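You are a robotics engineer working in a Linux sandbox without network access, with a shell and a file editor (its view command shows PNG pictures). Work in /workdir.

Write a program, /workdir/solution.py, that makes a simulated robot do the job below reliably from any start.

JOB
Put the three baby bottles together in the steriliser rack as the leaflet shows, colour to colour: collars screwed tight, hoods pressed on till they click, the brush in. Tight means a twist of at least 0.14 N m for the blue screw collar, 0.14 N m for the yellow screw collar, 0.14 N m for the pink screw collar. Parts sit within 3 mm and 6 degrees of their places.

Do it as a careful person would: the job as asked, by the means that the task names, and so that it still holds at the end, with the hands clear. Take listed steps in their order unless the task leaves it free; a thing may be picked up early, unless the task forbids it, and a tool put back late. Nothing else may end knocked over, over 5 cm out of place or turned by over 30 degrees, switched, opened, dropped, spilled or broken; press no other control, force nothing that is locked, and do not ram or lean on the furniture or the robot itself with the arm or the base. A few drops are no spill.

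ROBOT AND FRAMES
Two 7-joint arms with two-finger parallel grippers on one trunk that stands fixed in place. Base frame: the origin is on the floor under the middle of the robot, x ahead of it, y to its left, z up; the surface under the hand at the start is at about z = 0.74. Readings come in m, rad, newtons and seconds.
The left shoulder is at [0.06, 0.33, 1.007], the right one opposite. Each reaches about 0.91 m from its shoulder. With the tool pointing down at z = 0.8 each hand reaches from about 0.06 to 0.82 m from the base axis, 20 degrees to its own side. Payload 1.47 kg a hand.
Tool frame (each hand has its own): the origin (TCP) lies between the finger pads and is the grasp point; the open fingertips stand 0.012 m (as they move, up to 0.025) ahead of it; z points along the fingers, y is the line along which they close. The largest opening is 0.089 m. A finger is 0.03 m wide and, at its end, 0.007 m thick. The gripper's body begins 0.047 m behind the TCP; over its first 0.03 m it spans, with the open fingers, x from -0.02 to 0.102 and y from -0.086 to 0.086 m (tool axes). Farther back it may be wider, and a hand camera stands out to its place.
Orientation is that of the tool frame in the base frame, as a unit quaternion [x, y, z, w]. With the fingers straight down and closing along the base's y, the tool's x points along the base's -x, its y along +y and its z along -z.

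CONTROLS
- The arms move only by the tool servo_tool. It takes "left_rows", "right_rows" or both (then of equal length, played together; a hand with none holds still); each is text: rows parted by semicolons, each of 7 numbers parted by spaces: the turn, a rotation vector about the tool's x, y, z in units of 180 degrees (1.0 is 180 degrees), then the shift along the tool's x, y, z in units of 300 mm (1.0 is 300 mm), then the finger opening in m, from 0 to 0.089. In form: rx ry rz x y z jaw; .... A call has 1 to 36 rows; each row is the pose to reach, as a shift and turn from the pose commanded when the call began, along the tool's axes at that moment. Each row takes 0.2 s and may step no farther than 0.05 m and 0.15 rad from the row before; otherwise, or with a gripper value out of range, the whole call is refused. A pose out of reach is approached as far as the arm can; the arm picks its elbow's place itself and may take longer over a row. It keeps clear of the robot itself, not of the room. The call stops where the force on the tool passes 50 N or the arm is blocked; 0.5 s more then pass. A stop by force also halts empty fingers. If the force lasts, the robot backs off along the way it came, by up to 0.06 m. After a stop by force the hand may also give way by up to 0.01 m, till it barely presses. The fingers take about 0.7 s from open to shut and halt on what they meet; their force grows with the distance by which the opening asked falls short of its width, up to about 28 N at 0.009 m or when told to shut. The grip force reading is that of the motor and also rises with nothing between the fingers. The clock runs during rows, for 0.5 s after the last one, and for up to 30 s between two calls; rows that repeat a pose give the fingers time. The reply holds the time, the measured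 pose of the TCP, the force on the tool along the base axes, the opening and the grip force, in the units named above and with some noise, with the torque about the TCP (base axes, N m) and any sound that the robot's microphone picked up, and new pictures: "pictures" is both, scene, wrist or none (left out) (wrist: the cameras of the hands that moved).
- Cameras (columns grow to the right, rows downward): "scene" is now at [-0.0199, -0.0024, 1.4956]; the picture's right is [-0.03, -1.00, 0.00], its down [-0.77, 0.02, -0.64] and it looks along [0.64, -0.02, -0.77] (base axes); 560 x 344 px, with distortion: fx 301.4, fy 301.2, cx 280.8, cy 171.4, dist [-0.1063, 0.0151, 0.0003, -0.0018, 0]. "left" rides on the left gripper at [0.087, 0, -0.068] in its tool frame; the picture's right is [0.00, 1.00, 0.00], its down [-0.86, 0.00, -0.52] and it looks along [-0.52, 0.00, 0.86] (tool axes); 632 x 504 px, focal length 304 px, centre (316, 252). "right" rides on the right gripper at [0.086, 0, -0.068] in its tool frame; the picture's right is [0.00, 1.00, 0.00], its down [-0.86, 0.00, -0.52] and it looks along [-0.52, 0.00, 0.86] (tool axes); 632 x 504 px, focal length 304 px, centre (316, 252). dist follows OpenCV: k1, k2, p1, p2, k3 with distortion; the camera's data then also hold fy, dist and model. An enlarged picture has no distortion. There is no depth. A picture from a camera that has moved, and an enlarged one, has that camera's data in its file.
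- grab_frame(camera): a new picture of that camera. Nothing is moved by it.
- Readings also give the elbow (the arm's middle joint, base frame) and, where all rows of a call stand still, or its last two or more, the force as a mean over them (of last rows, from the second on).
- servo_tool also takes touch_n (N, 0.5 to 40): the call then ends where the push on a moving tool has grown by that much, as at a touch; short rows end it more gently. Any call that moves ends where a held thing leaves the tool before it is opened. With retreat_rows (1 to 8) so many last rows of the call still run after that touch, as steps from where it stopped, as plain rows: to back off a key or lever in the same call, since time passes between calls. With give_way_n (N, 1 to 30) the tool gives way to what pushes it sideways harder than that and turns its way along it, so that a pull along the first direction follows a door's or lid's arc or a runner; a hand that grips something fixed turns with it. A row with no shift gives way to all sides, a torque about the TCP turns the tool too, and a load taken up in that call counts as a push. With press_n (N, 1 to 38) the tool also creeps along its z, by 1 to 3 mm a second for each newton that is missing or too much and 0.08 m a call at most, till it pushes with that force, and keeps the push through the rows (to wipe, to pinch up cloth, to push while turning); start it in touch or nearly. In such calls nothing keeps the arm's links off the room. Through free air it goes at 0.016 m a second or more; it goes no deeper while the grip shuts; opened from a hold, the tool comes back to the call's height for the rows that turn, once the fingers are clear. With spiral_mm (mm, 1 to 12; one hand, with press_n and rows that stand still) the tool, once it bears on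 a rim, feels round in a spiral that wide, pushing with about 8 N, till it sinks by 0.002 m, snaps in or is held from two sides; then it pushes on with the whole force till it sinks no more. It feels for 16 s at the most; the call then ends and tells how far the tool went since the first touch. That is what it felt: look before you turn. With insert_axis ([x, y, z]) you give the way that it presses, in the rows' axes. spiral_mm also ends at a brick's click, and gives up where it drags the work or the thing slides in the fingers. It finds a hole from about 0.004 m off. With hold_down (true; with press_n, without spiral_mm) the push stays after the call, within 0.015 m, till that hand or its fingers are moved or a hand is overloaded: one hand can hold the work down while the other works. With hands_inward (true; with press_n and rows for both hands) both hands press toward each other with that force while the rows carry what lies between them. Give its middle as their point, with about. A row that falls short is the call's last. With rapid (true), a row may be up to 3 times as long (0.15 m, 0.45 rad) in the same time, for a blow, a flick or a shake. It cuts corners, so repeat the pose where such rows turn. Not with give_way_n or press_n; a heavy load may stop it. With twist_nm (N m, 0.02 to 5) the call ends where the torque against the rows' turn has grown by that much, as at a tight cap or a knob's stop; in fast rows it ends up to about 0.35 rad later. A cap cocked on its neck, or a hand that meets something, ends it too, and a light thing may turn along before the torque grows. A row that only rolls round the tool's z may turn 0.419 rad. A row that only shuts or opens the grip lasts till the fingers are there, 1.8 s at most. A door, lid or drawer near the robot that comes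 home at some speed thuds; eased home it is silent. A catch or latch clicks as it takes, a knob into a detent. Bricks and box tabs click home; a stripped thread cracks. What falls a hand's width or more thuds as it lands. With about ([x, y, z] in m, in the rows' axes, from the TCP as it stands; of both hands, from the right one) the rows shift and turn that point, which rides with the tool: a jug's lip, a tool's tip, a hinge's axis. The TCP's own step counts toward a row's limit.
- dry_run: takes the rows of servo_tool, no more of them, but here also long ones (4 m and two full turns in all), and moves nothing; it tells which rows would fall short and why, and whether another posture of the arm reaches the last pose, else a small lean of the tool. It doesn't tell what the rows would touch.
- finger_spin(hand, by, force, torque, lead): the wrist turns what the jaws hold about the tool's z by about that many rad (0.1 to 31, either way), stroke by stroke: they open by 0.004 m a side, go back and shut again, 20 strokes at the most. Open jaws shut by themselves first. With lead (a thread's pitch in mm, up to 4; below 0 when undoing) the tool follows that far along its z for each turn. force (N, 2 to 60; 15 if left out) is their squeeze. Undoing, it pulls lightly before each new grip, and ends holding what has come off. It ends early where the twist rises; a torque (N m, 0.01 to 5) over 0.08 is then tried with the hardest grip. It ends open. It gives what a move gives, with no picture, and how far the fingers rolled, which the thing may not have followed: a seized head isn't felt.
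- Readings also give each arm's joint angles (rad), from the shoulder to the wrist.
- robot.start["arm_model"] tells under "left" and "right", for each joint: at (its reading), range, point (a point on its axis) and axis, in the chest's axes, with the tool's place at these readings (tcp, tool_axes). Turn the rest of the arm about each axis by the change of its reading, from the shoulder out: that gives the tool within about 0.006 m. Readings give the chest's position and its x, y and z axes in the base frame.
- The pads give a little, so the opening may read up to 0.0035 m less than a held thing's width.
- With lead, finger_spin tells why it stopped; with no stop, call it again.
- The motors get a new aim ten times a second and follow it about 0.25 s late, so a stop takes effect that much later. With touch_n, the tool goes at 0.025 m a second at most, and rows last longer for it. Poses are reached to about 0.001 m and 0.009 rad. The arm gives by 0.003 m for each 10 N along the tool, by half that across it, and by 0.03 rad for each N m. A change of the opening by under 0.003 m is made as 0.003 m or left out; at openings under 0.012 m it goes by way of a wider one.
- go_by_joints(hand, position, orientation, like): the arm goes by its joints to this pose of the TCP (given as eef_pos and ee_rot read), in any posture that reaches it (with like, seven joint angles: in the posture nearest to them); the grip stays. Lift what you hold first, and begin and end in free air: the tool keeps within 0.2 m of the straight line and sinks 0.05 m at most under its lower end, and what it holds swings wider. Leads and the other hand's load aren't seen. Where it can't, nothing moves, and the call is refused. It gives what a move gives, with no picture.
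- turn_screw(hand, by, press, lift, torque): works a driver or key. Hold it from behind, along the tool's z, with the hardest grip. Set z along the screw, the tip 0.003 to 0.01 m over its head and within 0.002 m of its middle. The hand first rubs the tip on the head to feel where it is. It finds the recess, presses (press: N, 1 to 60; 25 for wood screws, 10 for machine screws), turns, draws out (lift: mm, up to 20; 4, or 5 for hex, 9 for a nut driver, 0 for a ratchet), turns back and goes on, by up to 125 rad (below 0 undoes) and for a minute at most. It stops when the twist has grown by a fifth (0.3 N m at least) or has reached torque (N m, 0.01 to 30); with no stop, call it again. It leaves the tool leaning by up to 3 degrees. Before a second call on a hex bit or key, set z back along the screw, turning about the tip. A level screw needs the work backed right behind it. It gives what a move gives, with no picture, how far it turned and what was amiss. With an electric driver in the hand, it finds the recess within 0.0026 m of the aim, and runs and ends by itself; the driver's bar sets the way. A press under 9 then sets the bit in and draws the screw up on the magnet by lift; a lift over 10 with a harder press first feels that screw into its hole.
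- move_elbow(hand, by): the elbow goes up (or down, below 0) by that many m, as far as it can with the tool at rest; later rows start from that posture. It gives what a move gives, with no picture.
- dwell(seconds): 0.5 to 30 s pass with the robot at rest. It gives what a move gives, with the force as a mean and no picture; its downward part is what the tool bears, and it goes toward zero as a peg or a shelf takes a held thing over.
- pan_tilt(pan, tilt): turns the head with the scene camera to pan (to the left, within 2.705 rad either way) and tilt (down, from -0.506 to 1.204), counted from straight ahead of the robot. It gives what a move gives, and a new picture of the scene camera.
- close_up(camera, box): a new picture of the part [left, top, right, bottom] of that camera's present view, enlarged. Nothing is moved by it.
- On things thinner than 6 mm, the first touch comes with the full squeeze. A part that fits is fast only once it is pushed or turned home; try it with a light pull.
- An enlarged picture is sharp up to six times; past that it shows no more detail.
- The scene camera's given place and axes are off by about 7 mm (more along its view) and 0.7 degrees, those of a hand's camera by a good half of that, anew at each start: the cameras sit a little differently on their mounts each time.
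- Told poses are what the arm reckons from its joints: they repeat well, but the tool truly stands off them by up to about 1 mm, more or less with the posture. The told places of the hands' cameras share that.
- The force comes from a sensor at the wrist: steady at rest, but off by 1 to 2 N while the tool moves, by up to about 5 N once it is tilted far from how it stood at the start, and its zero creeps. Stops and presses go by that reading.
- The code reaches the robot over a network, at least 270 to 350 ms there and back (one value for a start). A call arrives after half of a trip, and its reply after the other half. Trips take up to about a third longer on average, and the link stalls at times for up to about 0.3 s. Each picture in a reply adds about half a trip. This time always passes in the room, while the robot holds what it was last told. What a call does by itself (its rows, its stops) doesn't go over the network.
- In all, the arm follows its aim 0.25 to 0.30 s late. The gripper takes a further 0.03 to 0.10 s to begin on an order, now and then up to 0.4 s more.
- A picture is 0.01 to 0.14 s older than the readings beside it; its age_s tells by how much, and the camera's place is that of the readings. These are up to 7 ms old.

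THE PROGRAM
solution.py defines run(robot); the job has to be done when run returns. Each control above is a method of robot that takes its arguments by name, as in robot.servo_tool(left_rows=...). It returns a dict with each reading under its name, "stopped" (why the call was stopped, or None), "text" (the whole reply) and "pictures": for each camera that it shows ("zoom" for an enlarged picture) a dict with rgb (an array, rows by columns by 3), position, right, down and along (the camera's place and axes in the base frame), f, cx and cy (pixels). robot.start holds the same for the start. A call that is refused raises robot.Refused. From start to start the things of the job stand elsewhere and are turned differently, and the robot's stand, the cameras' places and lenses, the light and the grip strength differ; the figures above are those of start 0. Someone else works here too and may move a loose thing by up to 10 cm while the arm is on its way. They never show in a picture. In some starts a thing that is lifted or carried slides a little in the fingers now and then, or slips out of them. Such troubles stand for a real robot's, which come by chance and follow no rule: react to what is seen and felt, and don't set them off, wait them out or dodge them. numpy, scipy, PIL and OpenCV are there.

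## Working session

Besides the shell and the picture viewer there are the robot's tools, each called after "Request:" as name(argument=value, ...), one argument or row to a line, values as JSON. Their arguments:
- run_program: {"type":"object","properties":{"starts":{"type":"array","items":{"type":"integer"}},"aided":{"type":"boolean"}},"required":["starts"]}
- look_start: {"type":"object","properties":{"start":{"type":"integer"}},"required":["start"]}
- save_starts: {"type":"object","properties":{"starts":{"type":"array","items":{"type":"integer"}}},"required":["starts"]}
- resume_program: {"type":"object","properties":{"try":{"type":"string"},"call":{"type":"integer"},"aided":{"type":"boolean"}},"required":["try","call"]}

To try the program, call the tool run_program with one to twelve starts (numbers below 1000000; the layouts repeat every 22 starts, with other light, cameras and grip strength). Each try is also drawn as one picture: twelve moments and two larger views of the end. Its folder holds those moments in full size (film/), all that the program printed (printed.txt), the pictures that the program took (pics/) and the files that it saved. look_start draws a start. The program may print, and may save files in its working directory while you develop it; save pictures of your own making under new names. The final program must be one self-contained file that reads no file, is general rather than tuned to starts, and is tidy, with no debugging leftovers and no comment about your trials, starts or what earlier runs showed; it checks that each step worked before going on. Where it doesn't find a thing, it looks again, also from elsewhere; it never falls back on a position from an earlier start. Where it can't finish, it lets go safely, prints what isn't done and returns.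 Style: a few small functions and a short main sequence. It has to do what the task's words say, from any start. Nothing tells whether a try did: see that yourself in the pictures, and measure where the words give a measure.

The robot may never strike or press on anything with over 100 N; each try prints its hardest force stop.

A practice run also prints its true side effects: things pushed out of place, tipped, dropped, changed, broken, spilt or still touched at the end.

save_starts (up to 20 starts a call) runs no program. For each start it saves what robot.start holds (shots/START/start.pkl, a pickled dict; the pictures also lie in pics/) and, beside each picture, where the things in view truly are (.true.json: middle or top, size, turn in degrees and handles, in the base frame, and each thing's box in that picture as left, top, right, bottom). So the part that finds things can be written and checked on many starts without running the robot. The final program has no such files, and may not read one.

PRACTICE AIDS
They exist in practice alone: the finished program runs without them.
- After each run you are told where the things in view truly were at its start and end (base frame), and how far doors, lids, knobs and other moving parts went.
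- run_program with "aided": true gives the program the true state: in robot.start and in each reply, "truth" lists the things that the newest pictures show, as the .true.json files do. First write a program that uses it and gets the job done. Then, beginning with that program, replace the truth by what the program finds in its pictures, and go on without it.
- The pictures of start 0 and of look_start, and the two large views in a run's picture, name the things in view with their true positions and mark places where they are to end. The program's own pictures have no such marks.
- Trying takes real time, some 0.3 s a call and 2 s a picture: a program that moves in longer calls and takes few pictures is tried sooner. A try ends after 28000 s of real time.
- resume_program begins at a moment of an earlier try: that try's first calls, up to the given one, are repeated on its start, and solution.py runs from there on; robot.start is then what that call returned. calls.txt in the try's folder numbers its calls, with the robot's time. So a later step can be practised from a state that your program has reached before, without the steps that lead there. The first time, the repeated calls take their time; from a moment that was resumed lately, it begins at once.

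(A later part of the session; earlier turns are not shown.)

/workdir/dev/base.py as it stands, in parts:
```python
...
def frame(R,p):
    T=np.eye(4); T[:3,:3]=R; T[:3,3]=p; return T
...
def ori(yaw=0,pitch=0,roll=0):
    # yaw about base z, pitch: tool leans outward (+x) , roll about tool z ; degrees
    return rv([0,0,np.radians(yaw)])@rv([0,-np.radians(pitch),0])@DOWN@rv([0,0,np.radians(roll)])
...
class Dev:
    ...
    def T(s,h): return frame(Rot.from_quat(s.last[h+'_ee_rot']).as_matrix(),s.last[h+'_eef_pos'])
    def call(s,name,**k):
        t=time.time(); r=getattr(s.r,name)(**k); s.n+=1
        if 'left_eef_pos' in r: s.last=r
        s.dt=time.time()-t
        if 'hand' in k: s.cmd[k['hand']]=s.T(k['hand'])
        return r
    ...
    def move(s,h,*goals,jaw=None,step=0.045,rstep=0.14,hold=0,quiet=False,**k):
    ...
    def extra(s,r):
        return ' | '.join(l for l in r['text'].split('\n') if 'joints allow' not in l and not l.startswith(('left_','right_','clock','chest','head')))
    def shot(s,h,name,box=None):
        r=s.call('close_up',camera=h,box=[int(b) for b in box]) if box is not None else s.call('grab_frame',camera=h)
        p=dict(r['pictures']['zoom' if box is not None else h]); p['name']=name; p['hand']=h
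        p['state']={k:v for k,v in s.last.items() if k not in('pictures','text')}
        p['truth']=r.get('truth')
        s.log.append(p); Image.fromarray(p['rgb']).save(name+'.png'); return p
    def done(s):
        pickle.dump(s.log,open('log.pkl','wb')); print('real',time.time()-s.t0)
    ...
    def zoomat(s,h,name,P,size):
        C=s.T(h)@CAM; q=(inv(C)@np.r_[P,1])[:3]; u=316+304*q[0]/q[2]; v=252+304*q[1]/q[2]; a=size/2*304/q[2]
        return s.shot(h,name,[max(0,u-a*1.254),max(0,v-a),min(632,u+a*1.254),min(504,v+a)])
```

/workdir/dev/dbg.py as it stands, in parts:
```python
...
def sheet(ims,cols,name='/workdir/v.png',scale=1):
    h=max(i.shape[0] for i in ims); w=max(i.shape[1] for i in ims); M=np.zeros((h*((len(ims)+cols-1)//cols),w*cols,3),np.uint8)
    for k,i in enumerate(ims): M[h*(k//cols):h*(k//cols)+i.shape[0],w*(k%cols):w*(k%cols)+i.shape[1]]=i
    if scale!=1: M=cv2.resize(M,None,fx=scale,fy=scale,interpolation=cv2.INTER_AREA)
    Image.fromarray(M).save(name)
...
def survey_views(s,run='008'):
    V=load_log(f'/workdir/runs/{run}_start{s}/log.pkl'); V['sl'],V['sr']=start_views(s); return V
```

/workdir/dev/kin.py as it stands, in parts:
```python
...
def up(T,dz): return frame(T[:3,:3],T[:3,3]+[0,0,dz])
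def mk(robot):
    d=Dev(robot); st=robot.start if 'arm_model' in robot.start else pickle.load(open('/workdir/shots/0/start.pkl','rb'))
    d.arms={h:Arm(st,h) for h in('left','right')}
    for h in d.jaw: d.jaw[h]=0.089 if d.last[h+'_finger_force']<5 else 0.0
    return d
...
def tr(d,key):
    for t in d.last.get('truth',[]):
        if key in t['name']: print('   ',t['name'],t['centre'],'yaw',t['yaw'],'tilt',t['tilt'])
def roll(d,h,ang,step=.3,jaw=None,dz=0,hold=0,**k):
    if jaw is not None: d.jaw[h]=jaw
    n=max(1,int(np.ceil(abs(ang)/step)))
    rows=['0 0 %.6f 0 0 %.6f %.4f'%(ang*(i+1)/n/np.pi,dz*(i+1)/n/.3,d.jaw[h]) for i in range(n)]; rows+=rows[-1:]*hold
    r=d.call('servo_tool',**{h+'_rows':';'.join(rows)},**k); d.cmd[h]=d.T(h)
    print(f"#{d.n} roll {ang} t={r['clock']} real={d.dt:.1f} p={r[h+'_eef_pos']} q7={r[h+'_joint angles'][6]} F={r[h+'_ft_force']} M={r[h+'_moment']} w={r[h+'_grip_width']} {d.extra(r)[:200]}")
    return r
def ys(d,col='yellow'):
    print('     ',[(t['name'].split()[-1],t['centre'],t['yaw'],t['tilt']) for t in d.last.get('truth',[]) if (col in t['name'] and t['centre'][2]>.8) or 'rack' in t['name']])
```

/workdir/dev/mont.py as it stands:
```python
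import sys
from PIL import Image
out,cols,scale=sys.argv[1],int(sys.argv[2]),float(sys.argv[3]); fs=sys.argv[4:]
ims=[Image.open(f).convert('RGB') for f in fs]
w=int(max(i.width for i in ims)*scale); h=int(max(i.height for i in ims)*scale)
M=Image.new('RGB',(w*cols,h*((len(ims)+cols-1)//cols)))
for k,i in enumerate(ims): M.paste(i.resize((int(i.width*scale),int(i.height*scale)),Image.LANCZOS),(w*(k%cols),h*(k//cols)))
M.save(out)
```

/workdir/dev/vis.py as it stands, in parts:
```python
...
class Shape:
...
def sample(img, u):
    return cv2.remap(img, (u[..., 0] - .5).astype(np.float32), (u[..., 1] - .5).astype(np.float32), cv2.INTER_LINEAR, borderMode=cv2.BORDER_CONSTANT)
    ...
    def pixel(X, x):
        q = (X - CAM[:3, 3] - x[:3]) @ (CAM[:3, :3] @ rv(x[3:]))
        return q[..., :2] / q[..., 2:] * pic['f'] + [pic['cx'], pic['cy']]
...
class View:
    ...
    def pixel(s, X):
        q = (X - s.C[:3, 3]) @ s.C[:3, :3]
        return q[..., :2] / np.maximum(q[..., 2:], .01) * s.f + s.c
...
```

```bash
cd /workdir; python3 dev/mont.py v.png 3 0.7 runs/018_start7/{h0,h1,h1r,h2,h3}.png; head -9 runs/018_start7/printed.txt | tail -5 | cut -c1-200
```

```text
#6 right t=215.7 real=12.5 p=[0.6078, -0.2946, 0.7788] err=[-1.2  0.6  0.2] [ 0.11 -0.11  0.34] F=[-0.2, -0.1, 0.0] M=[0.01, -0.01, 0.01] w=0.0461 g=26.9 stop=False 
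#7 right t=217.7 real=11.9 p=[0.6073, -0.2944, 0.9789] err=[-1.7  0.4  0.1] [ 0.23 -0.11  0.23] F=[0.0, 0.1, 0.0] M=[-0.02, 0.0, 0.0] w=0.0461 g=26.5 stop=False 
#8 right t=220.9 real=20.5 p=[0.5433, 0.1026, 0.9291] err=[-0.3  0.4  0.4] [ 0.11 -0.11  0.34] F=[0.0, 0.0, 0.0] M=[-0.01, 0.0, 0.02] w=0.049 g=27.8 stop=False 
#11 right t=224.3 real=11.8 p=[0.5434, 0.1033, 0.91] err=[-0.2 -0.3 -3.5] [ 0.11 -0.11  0.23] F=[-0.5, -0.3, 0.9] M=[-0.01, 0.0, 0.0] w=0.0497 g=28.1 stop=True stopped in row 1 (right hand): the force
#13 right t=226.5 real=7.6 p=[0.5433, 0.1028, 0.9099] err=[-0.1  0.5 -0.9] [0. 0. 0.] F=[-0.4, -0.1, 2.4] M=[0.0, 0.01, 0.01] w=0.0497 g=27.5 stop=False 
```

View /workdir/v.png

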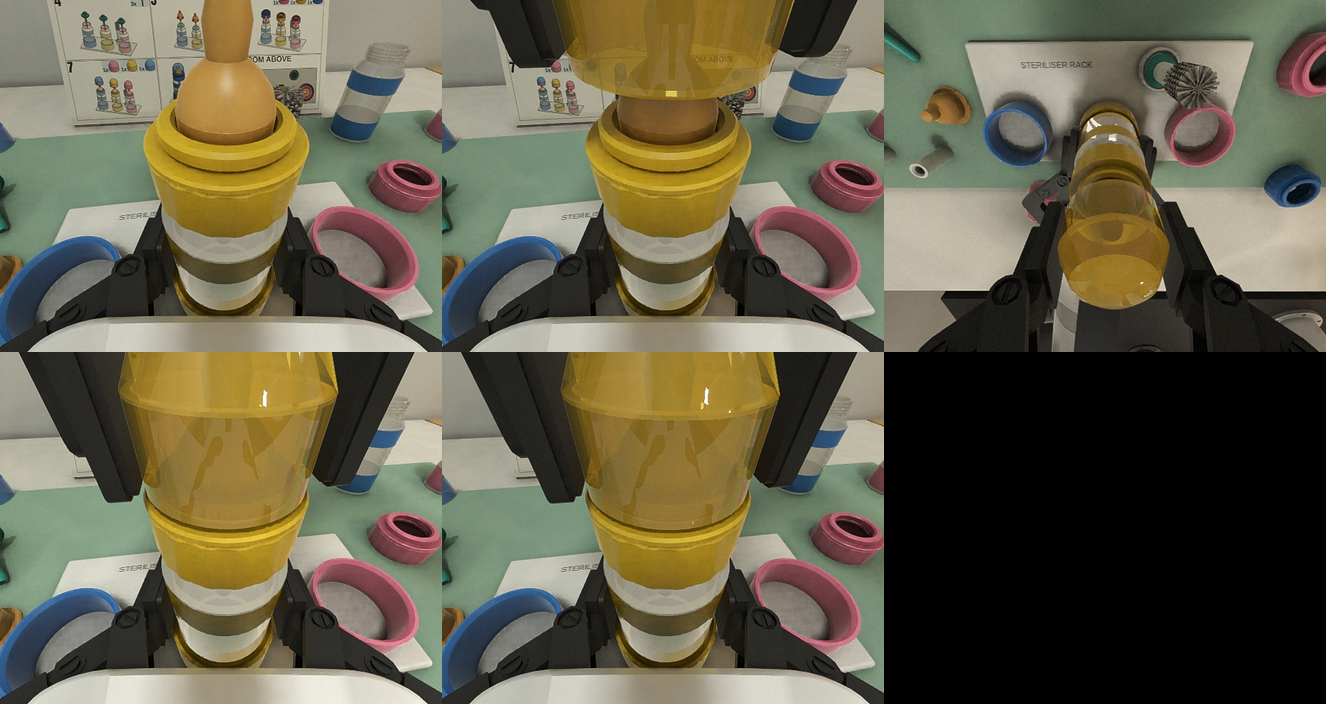

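```bash
cd /workdir/dev; tail -2 ../runs/018_start7/calls.txt; cat > e6.py <<'E'
def run(robot):
    d=mk(robot); Y=np.array([.5436,.103]); h='right'; R=ori(180)
    d.move(h,d.cmd[h],jaw=.066); d.move(h,frame(R,[*Y,.965])); d.move(h,d.cmd[h],jaw=0.016); d.shot('left','h0')
    d.move(h,frame(R,[*Y,.94]),touch_n=3); ys(d)
    for f in (10,14,18,22,26,30):
        r=roll(d,h,0,press_n=f,hold=5); ys(d)
        if 'click' in r['text']: print(r['text'][-300:]); break
    d.shot('left','h3'); d.move(h,frame(R,[*Y,1.0])); d.shot('left','h4'); ys(d)
    d.done()
E
cat base.py kin.py e6.py > ../solution.py
```

```text
135 238.1 s servo_tool
136 238.5 s grab_frame
```

Request:
resume_program(
  try="018_start7",
  call=136,
  aided=true,
)

```text
start 7: the program ran to its end; ended at 261 s after 14 calls; force stops 0; side effects: baby bottle yellow is still touched; picture: runs/019_start7/film.png
truly, at the start (base frame, m): blue baby bottle middle [0.727, -0.112, 0.808], turned -14.0 degrees; vent tube middle [0.706, 0.464, 0.766], turned 96.0 degrees; rubber teat middle [0.491, 0.338, 0.773], turned -165.0 degrees; yellow baby bottle middle [0.693, 0.088, 0.808], turned 15.0 degrees; vent tube middle [0.642, 0.311, 0.766], turned 127.0 degrees; rubber teat middle [0.569, 0.275, 0.773], turned 83.0 degrees; pink baby bottle middle [0.697, -0.246, 0.808], turned 79.0 degrees; vent tube middle [0.451, 0.074, 0.777], turned -28.0 degrees; rubber teat middle [0.681, 0.381, 0.773], turned 15.0 degrees; teat brush middle [0.723, 0.023, 0.808], turned 90.0 degrees; blue screw collar middle [0.469, -0.133, 0.766], turned 142.0 degrees; blue bottle hood middle [0.759, 0.384, 0.773], turned 32.0 degrees; yellow screw collar middle [0.516, -0.263, 0.766], turned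 84.0 degrees; yellow bottle hood middle [0.609, -0.294, 0.773], turned 117.0 degrees; pink screw collar middle [0.608, -0.092, 0.766], turned 90.0 degrees; pink bottle hood middle [0.442, 0.19, 0.769], turned -2.0 degrees
truly, at the end (base frame, m): blue baby bottle middle [0.727, -0.112, 0.808], turned -14.0 degrees; yellow baby bottle middle [0.544, 0.103, 0.816], turned 31.0 degrees; vent tube middle [0.641, 0.313, 0.766], turned 127.0 degrees; rubber teat middle [0.569, 0.275, 0.773], turned 83.0 degrees; pink baby bottle middle [0.697, -0.246, 0.808], turned 79.0 degrees; vent tube middle [0.544, 0.103, 0.852], turned -27.0 degrees; teat brush middle [0.605, 0.056, 0.816], turned 90.0 degrees; blue screw collar middle [0.469, -0.133, 0.766], turned 142.0 degrees; blue bottle hood middle [0.759, 0.384, 0.773], turned 32.0 degrees; yellow screw collar middle [0.544, 0.103, 0.874], turned 88.0 degrees; yellow bottle hood middle [0.544, 0.103, 0.904], turned 116.0 degrees; pink screw collar middle [0.608, -0.092, 0.766], turned 90.0 degrees; pink bottle hood middle [0.441, 0.19, 0.769], turned -2.0 degrees; steriliser rack middle [0.566, 0.103, 0.77], turned -90.0 degrees; green drying board middle [0.618, 0.103, 0.769], turned -90.0 degrees; leaflet middle [0.908, 0.093, 0.873], turned -92.0 degrees
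mmanded pose now lies on the row's line, as far along as the tool got
      [('bottle', [0.544, 0.103, 0.816], 31.0, 0), ('collar', [0.544, 0.103, 0.874], 88.0, 0), ('hood', [0.545, 0.103, 0.905], 116.0, 0), ('rack', [0.566, 0.103, 0.77], -90.0, 0)]
#6 roll 0 t=247.6 real=5.0 p=[0.5439, 0.103, 0.9511] q7=0.77 F=[-1.3, -0.7, 9.9] M=[-0.03, 0.0, -0.01] w=0.0166 
      [('bottle', [0.544, 0.103, 0.816], 31.0, 0), ('collar', [0.544, 0.103, 0.874], 88.0, 0), ('hood', [0.545, 0.103, 0.905], 116.0, 0), ('rack', [0.566, 0.103, 0.77], -90.0, 0)]
#7 roll 0 t=249.6 real=5.4 p=[0.544, 0.1032, 0.951] q7=0.77 F=[-1.6, -1.3, 13.5] M=[-0.04, 0.02, 0.0] w=0.0166 
      [('bottle', [0.544, 0.103, 0.816], 31.0, 0), ('collar', [0.544, 0.103, 0.874], 88.0, 0), ('hood', [0.545, 0.104, 0.905], 116.0, 1), ('rack', [0.566, 0.103, 0.77], -90.0, 0)]
#8 roll 0 t=251.7 real=5.1 p=[0.5443, 0.1037, 0.9499] q7=0.771 F=[-2.8, -2.6, 17.6] M=[-0.11, 0.05, 0.0] w=0.0169 heard: snap
      [('bottle', [0.544, 0.103, 0.816], 31.0, 0), ('collar', [0.545, 0.104, 0.874], 88.0, 0), ('hood', [0.545, 0.104, 0.904], 116.0, 1), ('rack', [0.566, 0.103, 0.77], -90.0, 0)]
#9 roll 0 t=253.7 real=5.3 p=[0.5446, 0.1039, 0.9498] q7=0.771 F=[-4.8, -3.1, 22.0] M=[-0.18, 0.08, -0.01] w=0.0173 
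      [('bottle', [0.545, 0.104, 0.816], 31.0, 0), ('collar', [0.545, 0.104, 0.874], 88.0, 1), ('hood', [0.545, 0.104, 0.904], 116.0, 1), ('rack', [0.566, 0.103, 0.77], -90.0, 0)]
#10 roll 0 t=255.8 real=5.5 p=[0.5448, 0.1041, 0.9498] q7=0.771 F=[-5.6, -4.0, 25.7] M=[-0.21, 0.11, -0.01] w=0.0173 
      [('bottle', [0.545, 0.104, 0.816], 31.0, 1), ('collar', [0.545, 0.104, 0.874], 88.0, 1), ('hood', [0.546, 0.104, 0.904], 116.0, 1), ('rack', [0.566, 0.103, 0.77], -90.0, 0)]
#11 roll 0 t=257.9 real=7.1 p=[0.545, 0.1043, 0.9499] q7=0.773 F=[-5.8, -4.9, 30.2] M=[-0.28, 0.13, -0.01] w=0.0173 
      [('bottle', [0.545, 0.104, 0.816], 31.0, 1), ('collar', [0.545, 0.104, 0.874], 88.0, 1), ('hood', [0.546, 0.104, 0.904], 116.0, 1), ('rack', [0.566, 0.103, 0.77], -90.0, 0)]
#13 right t=260.2 real=6.3 p=[0.5429, 0.101, 0.9749] err=[-0.7  2.  25.1] [-0.46 -0.92  0.34] F=[0.0, 0.0, -0.1] M=[-0.02, -0.01, 0.0] w=0.0166 g=0.1 stop=True stopped in row 2 (right hand): the held thing left the tool; the commanded pose is now the measured one
      [('bottle', [0.544, 0.103, 0.816], 31.0, 0), ('collar', [0.544, 0.103, 0.874], 88.0, 0), ('hood', [0.544, 0.103, 0.904], 115.0, 0), ('rack', [0.566, 0.103, 0.77], -90.0, 0)]
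real 61.14041805267334
```

```bash
cd /workdir; python3 dev/mont.py v.png 3 0.7 runs/019_start7/{h0,h3,h4}.png; head -6 runs/019_start7/printed.txt | cut -c1-200
```

```text
#1 right t=240.7 real=6.1 p=[0.5433, 0.103, 0.9099] err=[-0.4  0.4 -0.3] [-0.   -0.11  0.  ] F=[-0.1, -0.1, 0.0] M=[0.0, -0.01, 0.0] w=0.0655 g=0.1 stop=False 
#2 right t=242.0 real=2.8 p=[0.5432, 0.1022, 0.9559] err=[-0.4  0.8  9.1] [-0.34 -0.34 -0.23] F=[0.0, 0.1, 0.0] M=[-0.03, 0.0, 0.02] w=0.0655 g=0.1 stop=False 
#3 right t=243.4 real=3.1 p=[0.5434, 0.1022, 0.9563] err=[-0.2  0.8  8.7] [-0.34 -0.23 -0.23] F=[0.0, -0.1, 0.2] M=[0.02, 0.01, 0.02] w=0.0166 g=0.1 stop=False 
#5 right t=245.5 real=4.4 p=[0.5438, 0.103, 0.9518] err=[  0.2   0.  -11.8] [-0.34 -0.23 -0.23] F=[-0.3, -0.1, 1.0] M=[0.0, -0.01, 0.0] w=0.0166 g=0.1 stop=True stopped in row 1 (right hand): the forc
      [('bottle', [0.544, 0.103, 0.816], 31.0, 0), ('collar', [0.544, 0.103, 0.874], 88.0, 0), ('hood', [0.545, 0.103, 0.905], 116.0, 0), ('rack', [0.566, 0.103, 0.77], -90.0, 0)]
#6 roll 0 t=247.6 real=5.0 p=[0.5439, 0.103, 0.9511] q7=0.77 F=[-1.3, -0.7, 9.9] M=[-0.03, 0.0, -0.01] w=0.0166 
```

View /workdir/v.png

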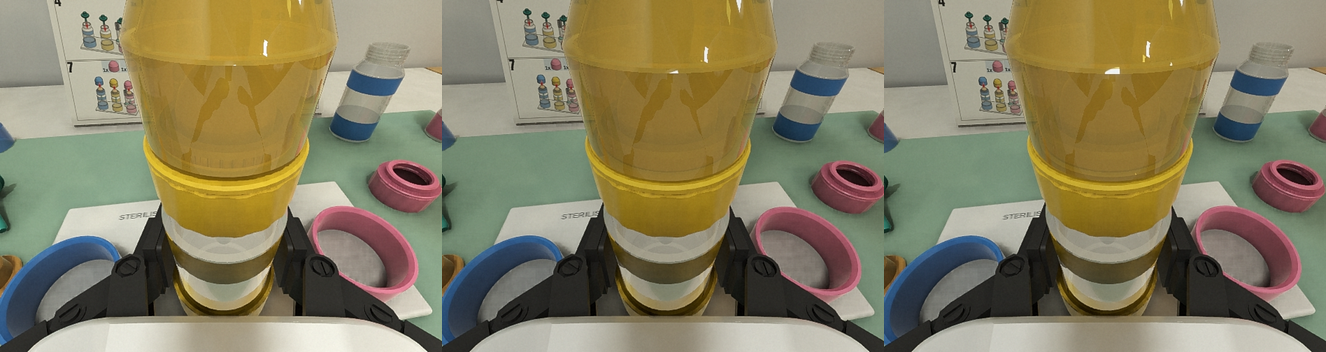

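```bash
cd /workdir
python3 - <<'E'
import json,glob,collections
D=collections.defaultdict(set)
for s in range(42):
    for c in ('scene','left','right'):
        for t in json.load(open(f'shots/{s}/pics/000_{c}.true.json'))['things']:
            if t['name'].split()[-1] not in('bottle','collar','hood','tube','teat','brush'): D[t['name']].add((s%22,tuple(t['centre']),tuple(t['size']),t['yaw'],t['tilt']))
for k,v in D.items():
    print(k); 
    for x in sorted(v)[:12]: print('  ',x)
E
dev/py <<'E'
ims=[]
for s in (0,10,13,18,19,5):
    V=survey_views(s); X,Y=np.meshgrid(np.arange(1.0,.28,-.002),np.arange(.75,-.6,-.002),indexing='ij'); P=np.stack([X,Y,.752+0*X],-1)
    I=np.array([np.where(sample(v.free,v.pixel(P))[...,None]>.9,sample(v.rgb,v.pixel(P)),np.nan) for v in V.values()]); 
    import warnings; warnings.simplefilter('ignore')
    I=np.nan_to_num(np.nanmedian(I,0)); im=(np.clip(I*1.2,0,1)*255).astype(np.uint8); im[::50]//=2; im[:,25::50]//=2; ims.append(im)
sheet(ims,2)
E
```

```text
steriliser rack
   (8, (0.615, 0.003, 0.77), (0.27, 0.125, 0.036), -90.0, 0)
   (9, (0.565, 0.153, 0.77), (0.27, 0.125, 0.036), -90.0, 0)
   (13, (0.565, 0.003, 0.77), (0.27, 0.125, 0.036), -90.0, 0)
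   (15, (0.565, 0.153, 0.77), (0.27, 0.125, 0.036), -90.0, 0)
   (20, (0.565, 0.053, 0.77), (0.27, 0.125, 0.036), -90.0, 0)
```

View /workdir/v.png

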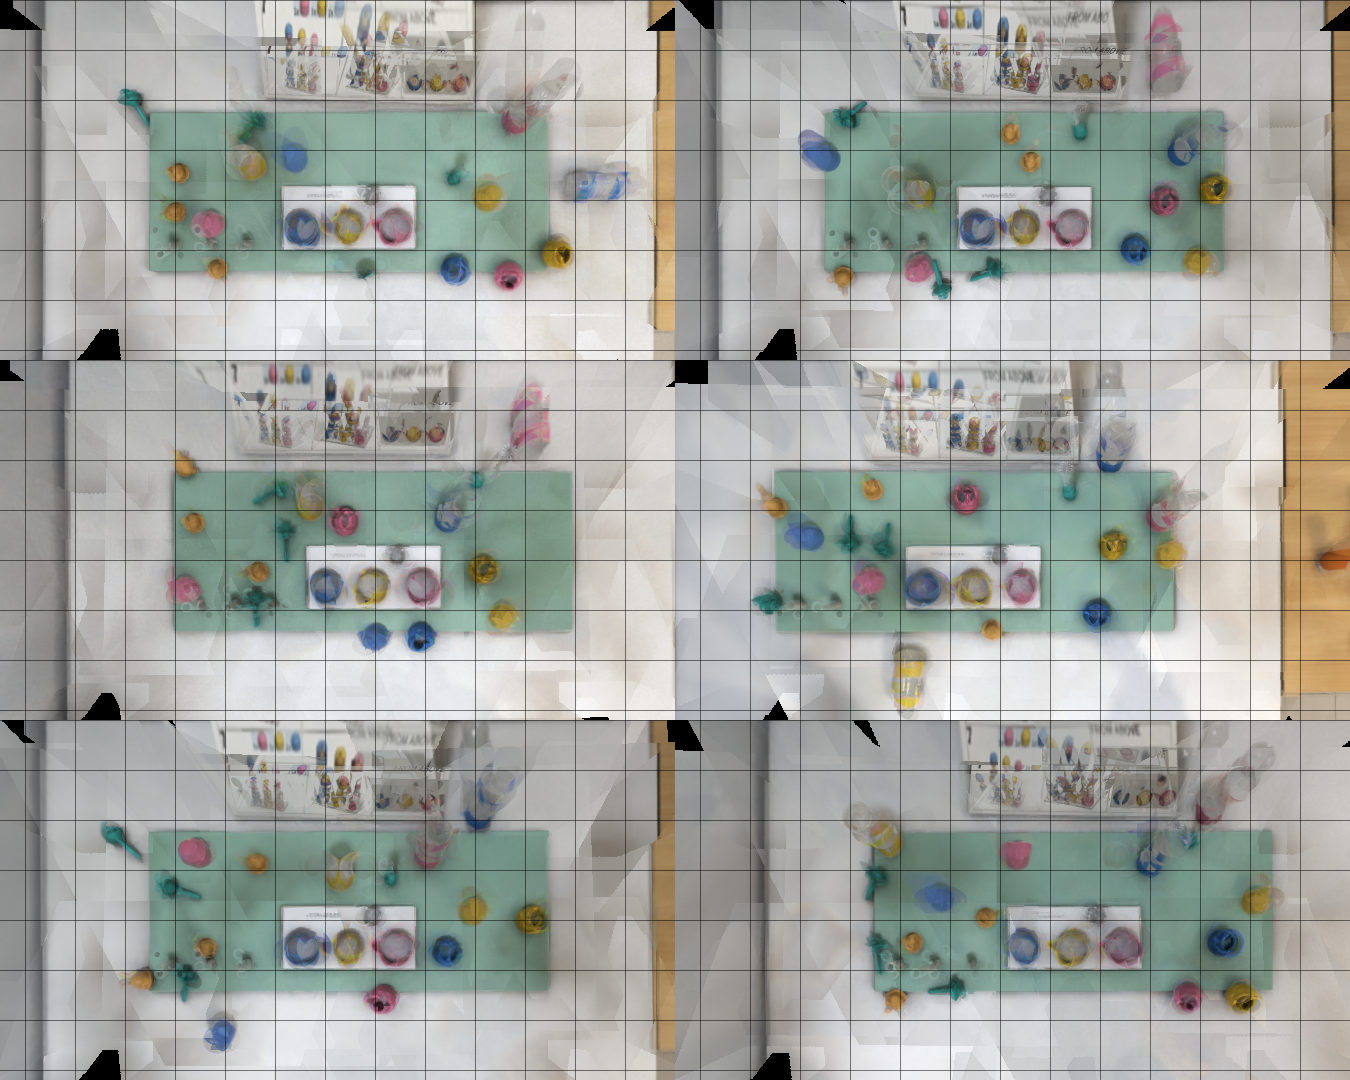

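```bash
cd /workdir/dev; sed -n 33,38p ../runs/014_start7/calls.txt; cat >> kin.py <<'E'
def scan(d,h,P,offs,lift,depth=.003,n=3):
    out=[]
    for o in offs:
        Q=frame(P[:3,:3],P[:3,3]+[o[0]/1000,o[1]/1000,0])
        d.move(h,up(d.cmd[h],max(0,P[2,3]+lift-d.cmd[h][2,3])),up(Q,lift),quiet=True)
        r=d.move(h,up(Q,-depth),touch_n=n,quiet=True); e=(np.array(r[h+'_eef_pos'])-P[:3,3])*1000
        print(o,np.round(e,1),r[h+'_ft_force'],r[h+'_grip_width'],bool(r['stopped']))
E
cat > e6.py <<'E'
def run(robot):
    d=mk(robot); Y=np.array([.543,.1035]); h='left'; top=.872; c=[*Y,top+.02]; R=ori(180); d.jaw[h]=.05
    for tag,z,jaw in(('nip',.054,0),('body',.029,.025)):
        G=frame(R,[.491,.338,.752+z]); d.move(h,up(G,.2),up(G,.05),jaw=.045,quiet=True); d.move(h,G,step=.02,quiet=True); d.move(h,G,jaw=jaw); d.move(h,up(G,.2),quiet=True)
        P=frame(R,[*Y,top+.004+z]); d.move(h,up(P,.07),up(P,.03),hold=1); d.shot(h,tag); d.zoomat('right',tag+'_s',c,.09)
        scan(d,h,P,[(0,0),(0,1.5),(0,-1.5),(2,0)],.018)
        d.move(h,up(P,.07),up(G,.2),up(G,.01),quiet=True); d.move(h,G,quiet=True); d.move(h,G,jaw=.045,quiet=True); tr(d,'rubber')
    d.done()
E
cat base.py kin.py e6.py > ../solution.py
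```

```text
33 58.9 s servo_tool
34 59.2 s close_up
35 60.8 s servo_tool
36 62.2 s servo_tool
37 62.5 s close_up
38 65.8 s servo_tool
```

Request:
resume_program(
  try="014_start7",
  call=36,
)

```text
start 7: the program ran to its end; ended at 119 s after 36 calls; force stops 0; side effects: bottle board is still touched; picture: runs/020_start7/film.png
truly, at the start (base frame, m): blue baby bottle middle [0.727, -0.112, 0.808], turned -14.0 degrees; vent tube middle [0.706, 0.464, 0.766], turned 96.0 degrees; rubber teat middle [0.491, 0.338, 0.773], turned -165.0 degrees; yellow baby bottle middle [0.693, 0.088, 0.808], turned 15.0 degrees; vent tube middle [0.642, 0.311, 0.766], turned 127.0 degrees; rubber teat middle [0.569, 0.275, 0.773], turned 83.0 degrees; pink baby bottle middle [0.697, -0.246, 0.808], turned 79.0 degrees; vent tube middle [0.451, 0.074, 0.777], turned -28.0 degrees; rubber teat middle [0.681, 0.381, 0.773], turned 15.0 degrees; teat brush middle [0.723, 0.023, 0.808], turned 90.0 degrees; blue screw collar middle [0.469, -0.133, 0.766], turned 142.0 degrees; blue bottle hood middle [0.759, 0.384, 0.773], turned 32.0 degrees; yellow screw collar middle [0.516, -0.263, 0.766], turned 84.0 degrees; yellow bottle hood middle [0.609, -0.294, 0.773], turned 117.0 degrees; pink screw collar middle [0.608, -0.092, 0.766], turned 90.0 degrees; pink bottle hood middle [0.442, 0.19, 0.769], turned -2.0 degrees
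truly, at the end (base frame, m): blue baby bottle middle [0.727, -0.112, 0.808], turned -14.0 degrees; vent tube middle [0.706, 0.466, 0.766], turned 96.0 degrees; rubber teat middle [0.492, 0.339, 0.773], turned -164.0 degrees; yellow baby bottle middle [0.543, 0.103, 0.816], turned 30.0 degrees; vent tube middle [0.641, 0.313, 0.766], turned 127.0 degrees; rubber teat middle [0.569, 0.275, 0.773], turned 83.0 degrees; pink baby bottle middle [0.697, -0.246, 0.808], turned 79.0 degrees; vent tube middle [0.543, 0.104, 0.851], turned -28.0 degrees; rubber teat middle [0.681, 0.381, 0.773], turned 15.0 degrees; teat brush middle [0.605, 0.056, 0.816], turned 90.0 degrees; blue screw collar middle [0.469, -0.133, 0.766], turned 142.0 degrees; blue bottle hood middle [0.759, 0.384, 0.773], turned 32.0 degrees; yellow screw collar middle [0.516, -0.263, 0.766], turned 84.0 degrees; yellow bottle hood middle [0.609, -0.294, 0.773], turned 117.0 degrees; pink screw collar middle [0.608, -0.092, 0.766], turned 90.0 degrees; pink bottle hood middle [0.442, 0.19, 0.769], turned -2.0 degrees
#3 left t=68.1 real=2.2 p=[0.4902, 0.3387, 0.8058] err=[-0.8 -0.7  0.2] [ 0.11 -0.11 -0.46] F=[-0.2, 0.1, 0.0] M=[-0.02, -0.03, 0.0] w=0.0083 g=27.4 stop=False 
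#5 left t=72.4 real=6.1 p=[0.5427, 0.103, 0.9589] err=[-0.3  0.5  1.1] [ 0.11 -0.11 -0.34] F=[-0.2, 0.2, 0.0] M=[-0.04, -0.03, 0.0] w=0.0083 g=27.4 stop=False 
(0, 0) [-0.2 -0.2 12.7] [-0.1, 0.0, 0.4] 0.0083 True
(0, 1.5) [ 0.2  1.7 12.6] [-0.3, 0.3, 0.4] 0.0083 True
(0, -1.5) [ 0.1 -1.6 12.7] [-0.4, 0.0, 0.5] 0.0083 True
(2, 0) [ 1.9 -0.2 12.7] [-0.3, -0.1, 0.2] 0.0083 True
#21 left t=96.2 real=3.6 p=[0.4906, 0.3379, 0.7807] err=[-0.4  0.1  0.3] [ 0.23 -0.23  0.11] F=[-0.1, 0.0, 0.1] M=[-0.01, -0.01, 0.0] w=0.0263 g=4.2 stop=False 
#23 left t=100.6 real=6.1 p=[0.5429, 0.1035, 0.9346] err=[-0.1  0.   0.4] [-0.   -0.11  0.11] F=[-0.1, 0.0, -0.1] M=[-0.01, -0.01, 0.0] w=0.0263 g=3.6 stop=False 
(0, 0) [ 0.3  0.1 10.4] [-0.1, 0.0, 0.5] 0.0266 True
(0, 1.5) [-0.2  1.5 11.8] [-0.2, 0.0, 0.1] 0.0266 True
(0, -1.5) [-0.2 -1.7 11.8] [-0.1, 0.1, 0.5] 0.0266 True
(2, 0) [ 2.3  0.4 12.5] [0.0, -0.1, 0.4] 0.0266 True
real 143.392404794693
```

```bash
cd /workdir; python3 dev/mont.py v.png 4 0.62 runs/020_start7/{nip,nip_s,body,body_s}.png
```

```text
(no output)
```

View /workdir/v.png

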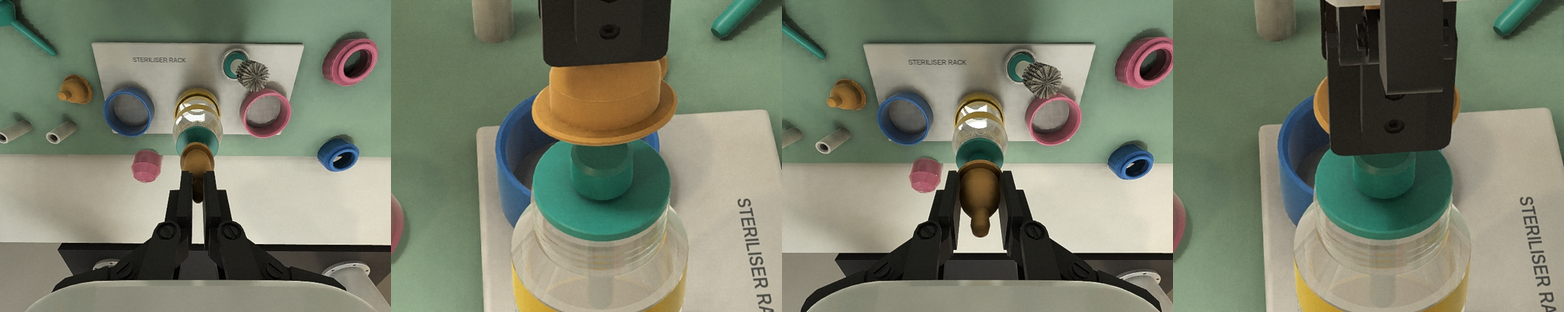

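```bash
cd /workdir/dev; cat > e6.py <<'E'
def run(robot):
    d=mk(robot); h='right'; P=frame(ori(180),[.543,.1028,.8912])
    scan(d,h,P,[(0,0),(1,0),(2,0),(3,0),(0,-2),(-2,0),(0,3)],.02,n=4)
E
cat base.py kin.py e6.py > ../solution.py; cd ..; dev/py <<'E'
ims=[]
for s,y0 in ((0,.053),(18,.153),(5,-.047)):
  V=survey_views(s)
  for z in (.794,.798):
    X,Y=np.meshgrid(np.arange(.56,.46,-.00033),np.arange(y0+.42,y0+.17,-.00033),indexing='ij'); P=np.stack([X,Y,z+0*X],-1)
    I=np.array([np.where(sample(v.free,v.pixel(P))[...,None]>.9,sample(v.rgb,v.pixel(P)),np.nan) for v in V.values() if np.linalg.norm(v.C[:2,3]-[.5,y0+.28])<.3]); 
    import warnings; warnings.simplefilter('ignore')
    I=np.nan_to_num(np.nanmean(I,0)); im=(np.clip(I*1.2,0,1)*255).astype(np.uint8); im[::30]//=2; im[:,::30]//=2; ims.append(im)
sheet(ims,2)
E
```

```text
(no output)
```

Request:
resume_program(
  try="014_start7",
  call=53,
)

```text
start 7: the program ran to its end; ended at 119 s after 14 calls; force stops 0; side effects: baby collar yellow is still touched; picture: runs/021_start7/film.png
truly, at the start (base frame, m): blue baby bottle middle [0.727, -0.112, 0.808], turned -14.0 degrees; vent tube middle [0.706, 0.464, 0.766], turned 96.0 degrees; rubber teat middle [0.491, 0.338, 0.773], turned -165.0 degrees; yellow baby bottle middle [0.693, 0.088, 0.808], turned 15.0 degrees; vent tube middle [0.642, 0.311, 0.766], turned 127.0 degrees; rubber teat middle [0.569, 0.275, 0.773], turned 83.0 degrees; pink baby bottle middle [0.697, -0.246, 0.808], turned 79.0 degrees; vent tube middle [0.451, 0.074, 0.777], turned -28.0 degrees; rubber teat middle [0.681, 0.381, 0.773], turned 15.0 degrees; teat brush middle [0.723, 0.023, 0.808], turned 90.0 degrees; blue screw collar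 middle [0.469, -0.133, 0.766], turned 142.0 degrees; blue bottle hood middle [0.759, 0.384, 0.773], turned 32.0 degrees; yellow screw collar middle [0.516, -0.263, 0.766], turned 84.0 degrees; yellow bottle hood middle [0.609, -0.294, 0.773], turned 117.0 degrees; pink screw collar middle [0.608, -0.092, 0.766], turned 90.0 degrees; pink bottle hood middle [0.442, 0.19, 0.769], turned -2.0 degrees
truly, at the end (base frame, m): blue baby bottle middle [0.727, -0.112, 0.808], turned -14.0 degrees; vent tube middle [0.706, 0.466, 0.766], turned 96.0 degrees; rubber teat middle [0.544, 0.104, 0.897], turned -158.0 degrees; yellow baby bottle middle [0.543, 0.104, 0.816], turned 32.0 degrees; vent tube middle [0.641, 0.313, 0.766], turned 127.0 degrees; rubber teat middle [0.569, 0.275, 0.773], turned 83.0 degrees; pink baby bottle middle [0.697, -0.246, 0.808], turned 79.0 degrees; vent tube middle [0.544, 0.104, 0.852], turned -25.0 degrees; rubber teat middle [0.681, 0.381, 0.773], turned 15.0 degrees; teat brush middle [0.604, 0.056, 0.816], turned 90.0 degrees; blue screw collar middle [0.469, -0.133, 0.766], turned 142.0 degrees; blue bottle hood middle [0.759, 0.384, 0.773], turned 32.0 degrees; yellow screw collar middle [0.543, 0.104, 0.88], turned 87.0 degrees; yellow bottle hood middle [0.609, -0.294, 0.773], turned 117.0 degrees; pink screw collar middle [0.608, -0.092, 0.766], turned 90.0 degrees; pink bottle hood middle [0.442, 0.19, 0.769], turned -2.0 degrees
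(0, 0) [ 0.5  0.7 11.5] [0.0, 0.0, -0.1] 0.0529 True
(1, 0) [ 0.5 -0.3  4.8] [-0.2, 0.4, 0.6] 0.0529 True
(2, 0) [ 2.3  0.4 11.6] [-0.1, -0.1, -0.1] 0.0526 True
(3, 0) [ 2.8 -0.4 10.7] [-0.1, 0.3, 0.7] 0.0526 True
(0, -2) [ 0.5 -1.5  0. ] [0.3, 1.7, -0.7] 0.0526 True
(-2, 0) [-1.6 -0.8 -0.5] [0.1, -0.5, 2.8] 0.0526 False
(0, 3) [-0.4  1.9 -0.4] [0.0, -0.8, 0.2] 0.0526 True
```

View /workdir/v.png

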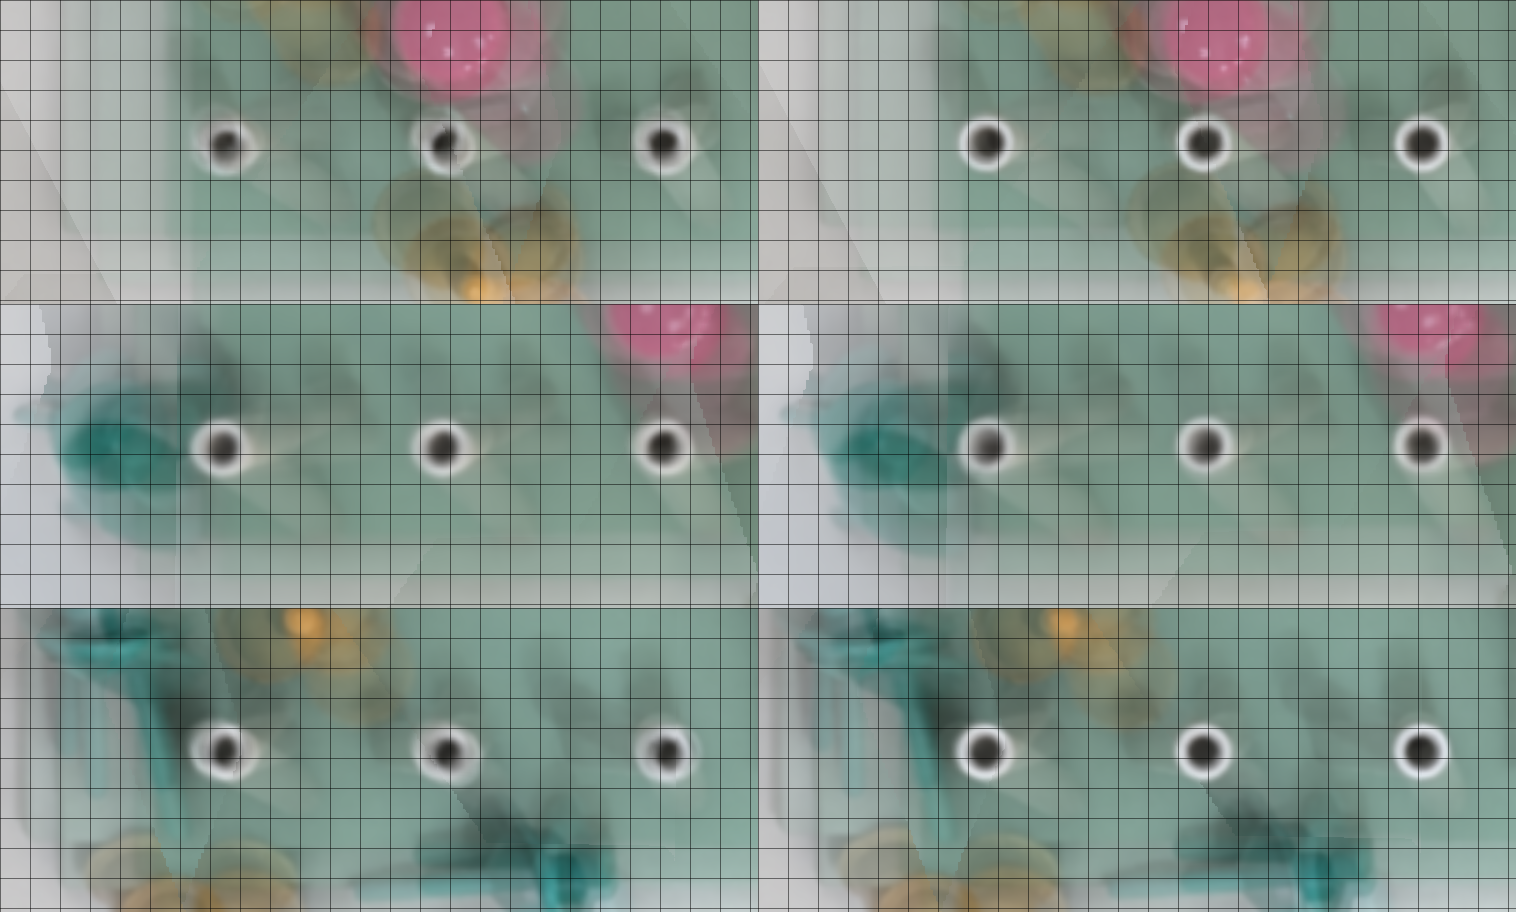

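```bash
cd /workdir/dev; cat >> kin.py <<'E'
def spiral(d,h,P,offs,lift,mm=3,n=8):
    for o in offs:
        Q=frame(P[:3,:3],P[:3,3]+[o[0]/1000,o[1]/1000,0])
        d.move(h,up(d.cmd[h],max(0,P[2,3]+lift-d.cmd[h][2,3])),up(Q,lift),quiet=True)
        r=d.move(h,up(Q,-.003),touch_n=5,quiet=True); e=(np.array(r[h+'_eef_pos'])-P[:3,3])*1000; t=r['clock']
        print(o,np.round(e,1),r[h+'_ft_force'],bool(r['stopped']))
        if e[2]<2: continue
        r=d.call('servo_tool',**{h+'_rows':'0 0 0 0 0 0 0'},press_n=n,spiral_mm=mm,insert_axis=list(-d.T(h)[2,:3])); d.cmd[h]=d.T(h); e=(np.array(r[h+'_eef_pos'])-P[:3,3])*1000
        print('   spiral',np.round(e,1),r[h+'_ft_force'],r[h+'_moment'],round(r['clock']-t,1),d.extra(r)[-230:]); ys(d)
E
cat > e6.py <<'E'
def run(robot):
    d=mk(robot); h='right'; P=frame(ori(180),[.543,.1028,.8912])
    spiral(d,h,P,[(2,1),(-3,0),(0,-3),(2,2)],.022)
E
cat base.py kin.py e6.py > ../solution.py
```

```text
(no output)
```

Request:
resume_program(
  try="014_start7",
  call=53,
  aided=true,
)

```text
start 7: the program ran to its end; ended at 152 s after 12 calls; force stops 0; side effects: baby collar yellow is still touched; picture: runs/022_start7/film.png
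truly, at the start (base frame, m): blue baby bottle middle [0.727, -0.112, 0.808], turned -14.0 degrees; vent tube middle [0.706, 0.464, 0.766], turned 96.0 degrees; rubber teat middle [0.491, 0.338, 0.773], turned -165.0 degrees; yellow baby bottle middle [0.693, 0.088, 0.808], turned 15.0 degrees; vent tube middle [0.642, 0.311, 0.766], turned 127.0 degrees; rubber teat middle [0.569, 0.275, 0.773], turned 83.0 degrees; pink baby bottle middle [0.697, -0.246, 0.808], turned 79.0 degrees; vent tube middle [0.451, 0.074, 0.777], turned -28.0 degrees; rubber teat middle [0.681, 0.381, 0.773], turned 15.0 degrees; teat brush middle [0.723, 0.023, 0.808], turned 90.0 degrees; blue screw collar middle [0.469, -0.133, 0.766], turned 142.0 degrees; blue bottle hood middle [0.759, 0.384, 0.773], turned 32.0 degrees; yellow screw collar middle [0.516, -0.263, 0.766], turned 84.0 degrees; yellow bottle hood middle [0.609, -0.294, 0.773], turned 117.0 degrees; pink screw collar middle [0.608, -0.092, 0.766], turned 90.0 degrees; pink bottle hood middle [0.442, 0.19, 0.769], turned -2.0 degrees
truly, at the end (base frame, m): blue baby bottle middle [0.727, -0.112, 0.808], turned -14.0 degrees; vent tube middle [0.706, 0.466, 0.766], turned 96.0 degrees; rubber teat middle [0.544, 0.106, 0.897], turned -159.0 degrees; yellow baby bottle middle [0.543, 0.105, 0.816], turned 31.0 degrees; vent tube middle [0.641, 0.313, 0.766], turned 127.0 degrees; rubber teat middle [0.569, 0.275, 0.773], turned 83.0 degrees; pink baby bottle middle [0.697, -0.246, 0.808], turned 79.0 degrees; vent tube middle [0.543, 0.106, 0.852], turned -31.0 degrees; rubber teat middle [0.681, 0.381, 0.773], turned 15.0 degrees; teat brush middle [0.604, 0.057, 0.816], turned 89.0 degrees; blue screw collar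 middle [0.469, -0.133, 0.766], turned 142.0 degrees; blue bottle hood middle [0.759, 0.384, 0.773], turned 32.0 degrees; yellow screw collar middle [0.544, 0.105, 0.88], turned 88.0 degrees; yellow bottle hood middle [0.609, -0.294, 0.773], turned 117.0 degrees; pink screw collar middle [0.608, -0.092, 0.766], turned 90.0 degrees; pink bottle hood middle [0.442, 0.19, 0.769], turned -2.0 degrees
(2, 1) [ 2.7  2.4 12.9] [0.0, -0.1, -0.1] True
   spiral [1.9 1.8 2.2] [-0.4, -0.2, 0.6] [0.03, -0.06, 0.01] 5.7 the right tool went since the first touch: [-0.0012, -0.0004, -0.009] | stopped in row 1 (right hand): it sank and bears again, or is held from two sides; the commanded pose is now the measured one
      [('bottle', [0.543, 0.103, 0.816], 31.0, 1), ('collar', [0.546, 0.104, 0.883], 87.0, 8)]
(-3, 0) [-2.2  1.  15.9] [0.1, 0.0, -0.1] True
   spiral [-2.7 -0.3 14.2] [0.2, -0.8, 7.7] [0.01, -0.2, -0.02] 17.6 the right tool went since the first touch: [-0.0014, -0.001, -0.0013]
      [('bottle', [0.543, 0.103, 0.816], 32.0, 0), ('collar', [0.541, 0.102, 0.895], 88.0, 5)]
(0, -3) [-1.8 -3.1 14.5] [0.0, 0.3, 0.7] True
   spiral [-0.8 -0.7 13.2] [-0.3, -1.9, 8.9] [-0.07, -0.22, -0.03] 17.5 the right tool went since the first touch: [0.001, 0.0016, -0.0011]
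      [('bottle', [0.544, 0.103, 0.817], 32.0, 2), ('collar', [0.542, 0.102, 0.894], 89.0, 3)]
(2, 2) [ 0.7  2.  12. ] [-0.1, -0.2, 0.0] True
   spiral [ 0.7  2.9 -0.5] [0.1, -0.2, 0.3] [0.01, -0.06, 0.0] 3.7 the right tool went since the first touch: [-0.0002, 0.0011, -0.0116] | stopped in row 1 (right hand): it sank and bears again, or is held from two sides; the commanded pose is now the measured one
      [('bottle', [0.543, 0.105, 0.816], 31.0, 1), ('collar', [0.544, 0.105, 0.88], 88.0, 1)]
```

```bash
cd /workdir/dev; cat > e6.py <<'E'
def run(robot):
    d=mk(robot); h='left'; P=frame(ori(-5,8,180),[.543,.1028,.838])
    spiral(d,h,P,[(1.5,0),(-2.5,0),(0,-3),(2,2)],.034)
E
cat base.py kin.py e6.py > ../solution.py
```

```text
(no output)
```

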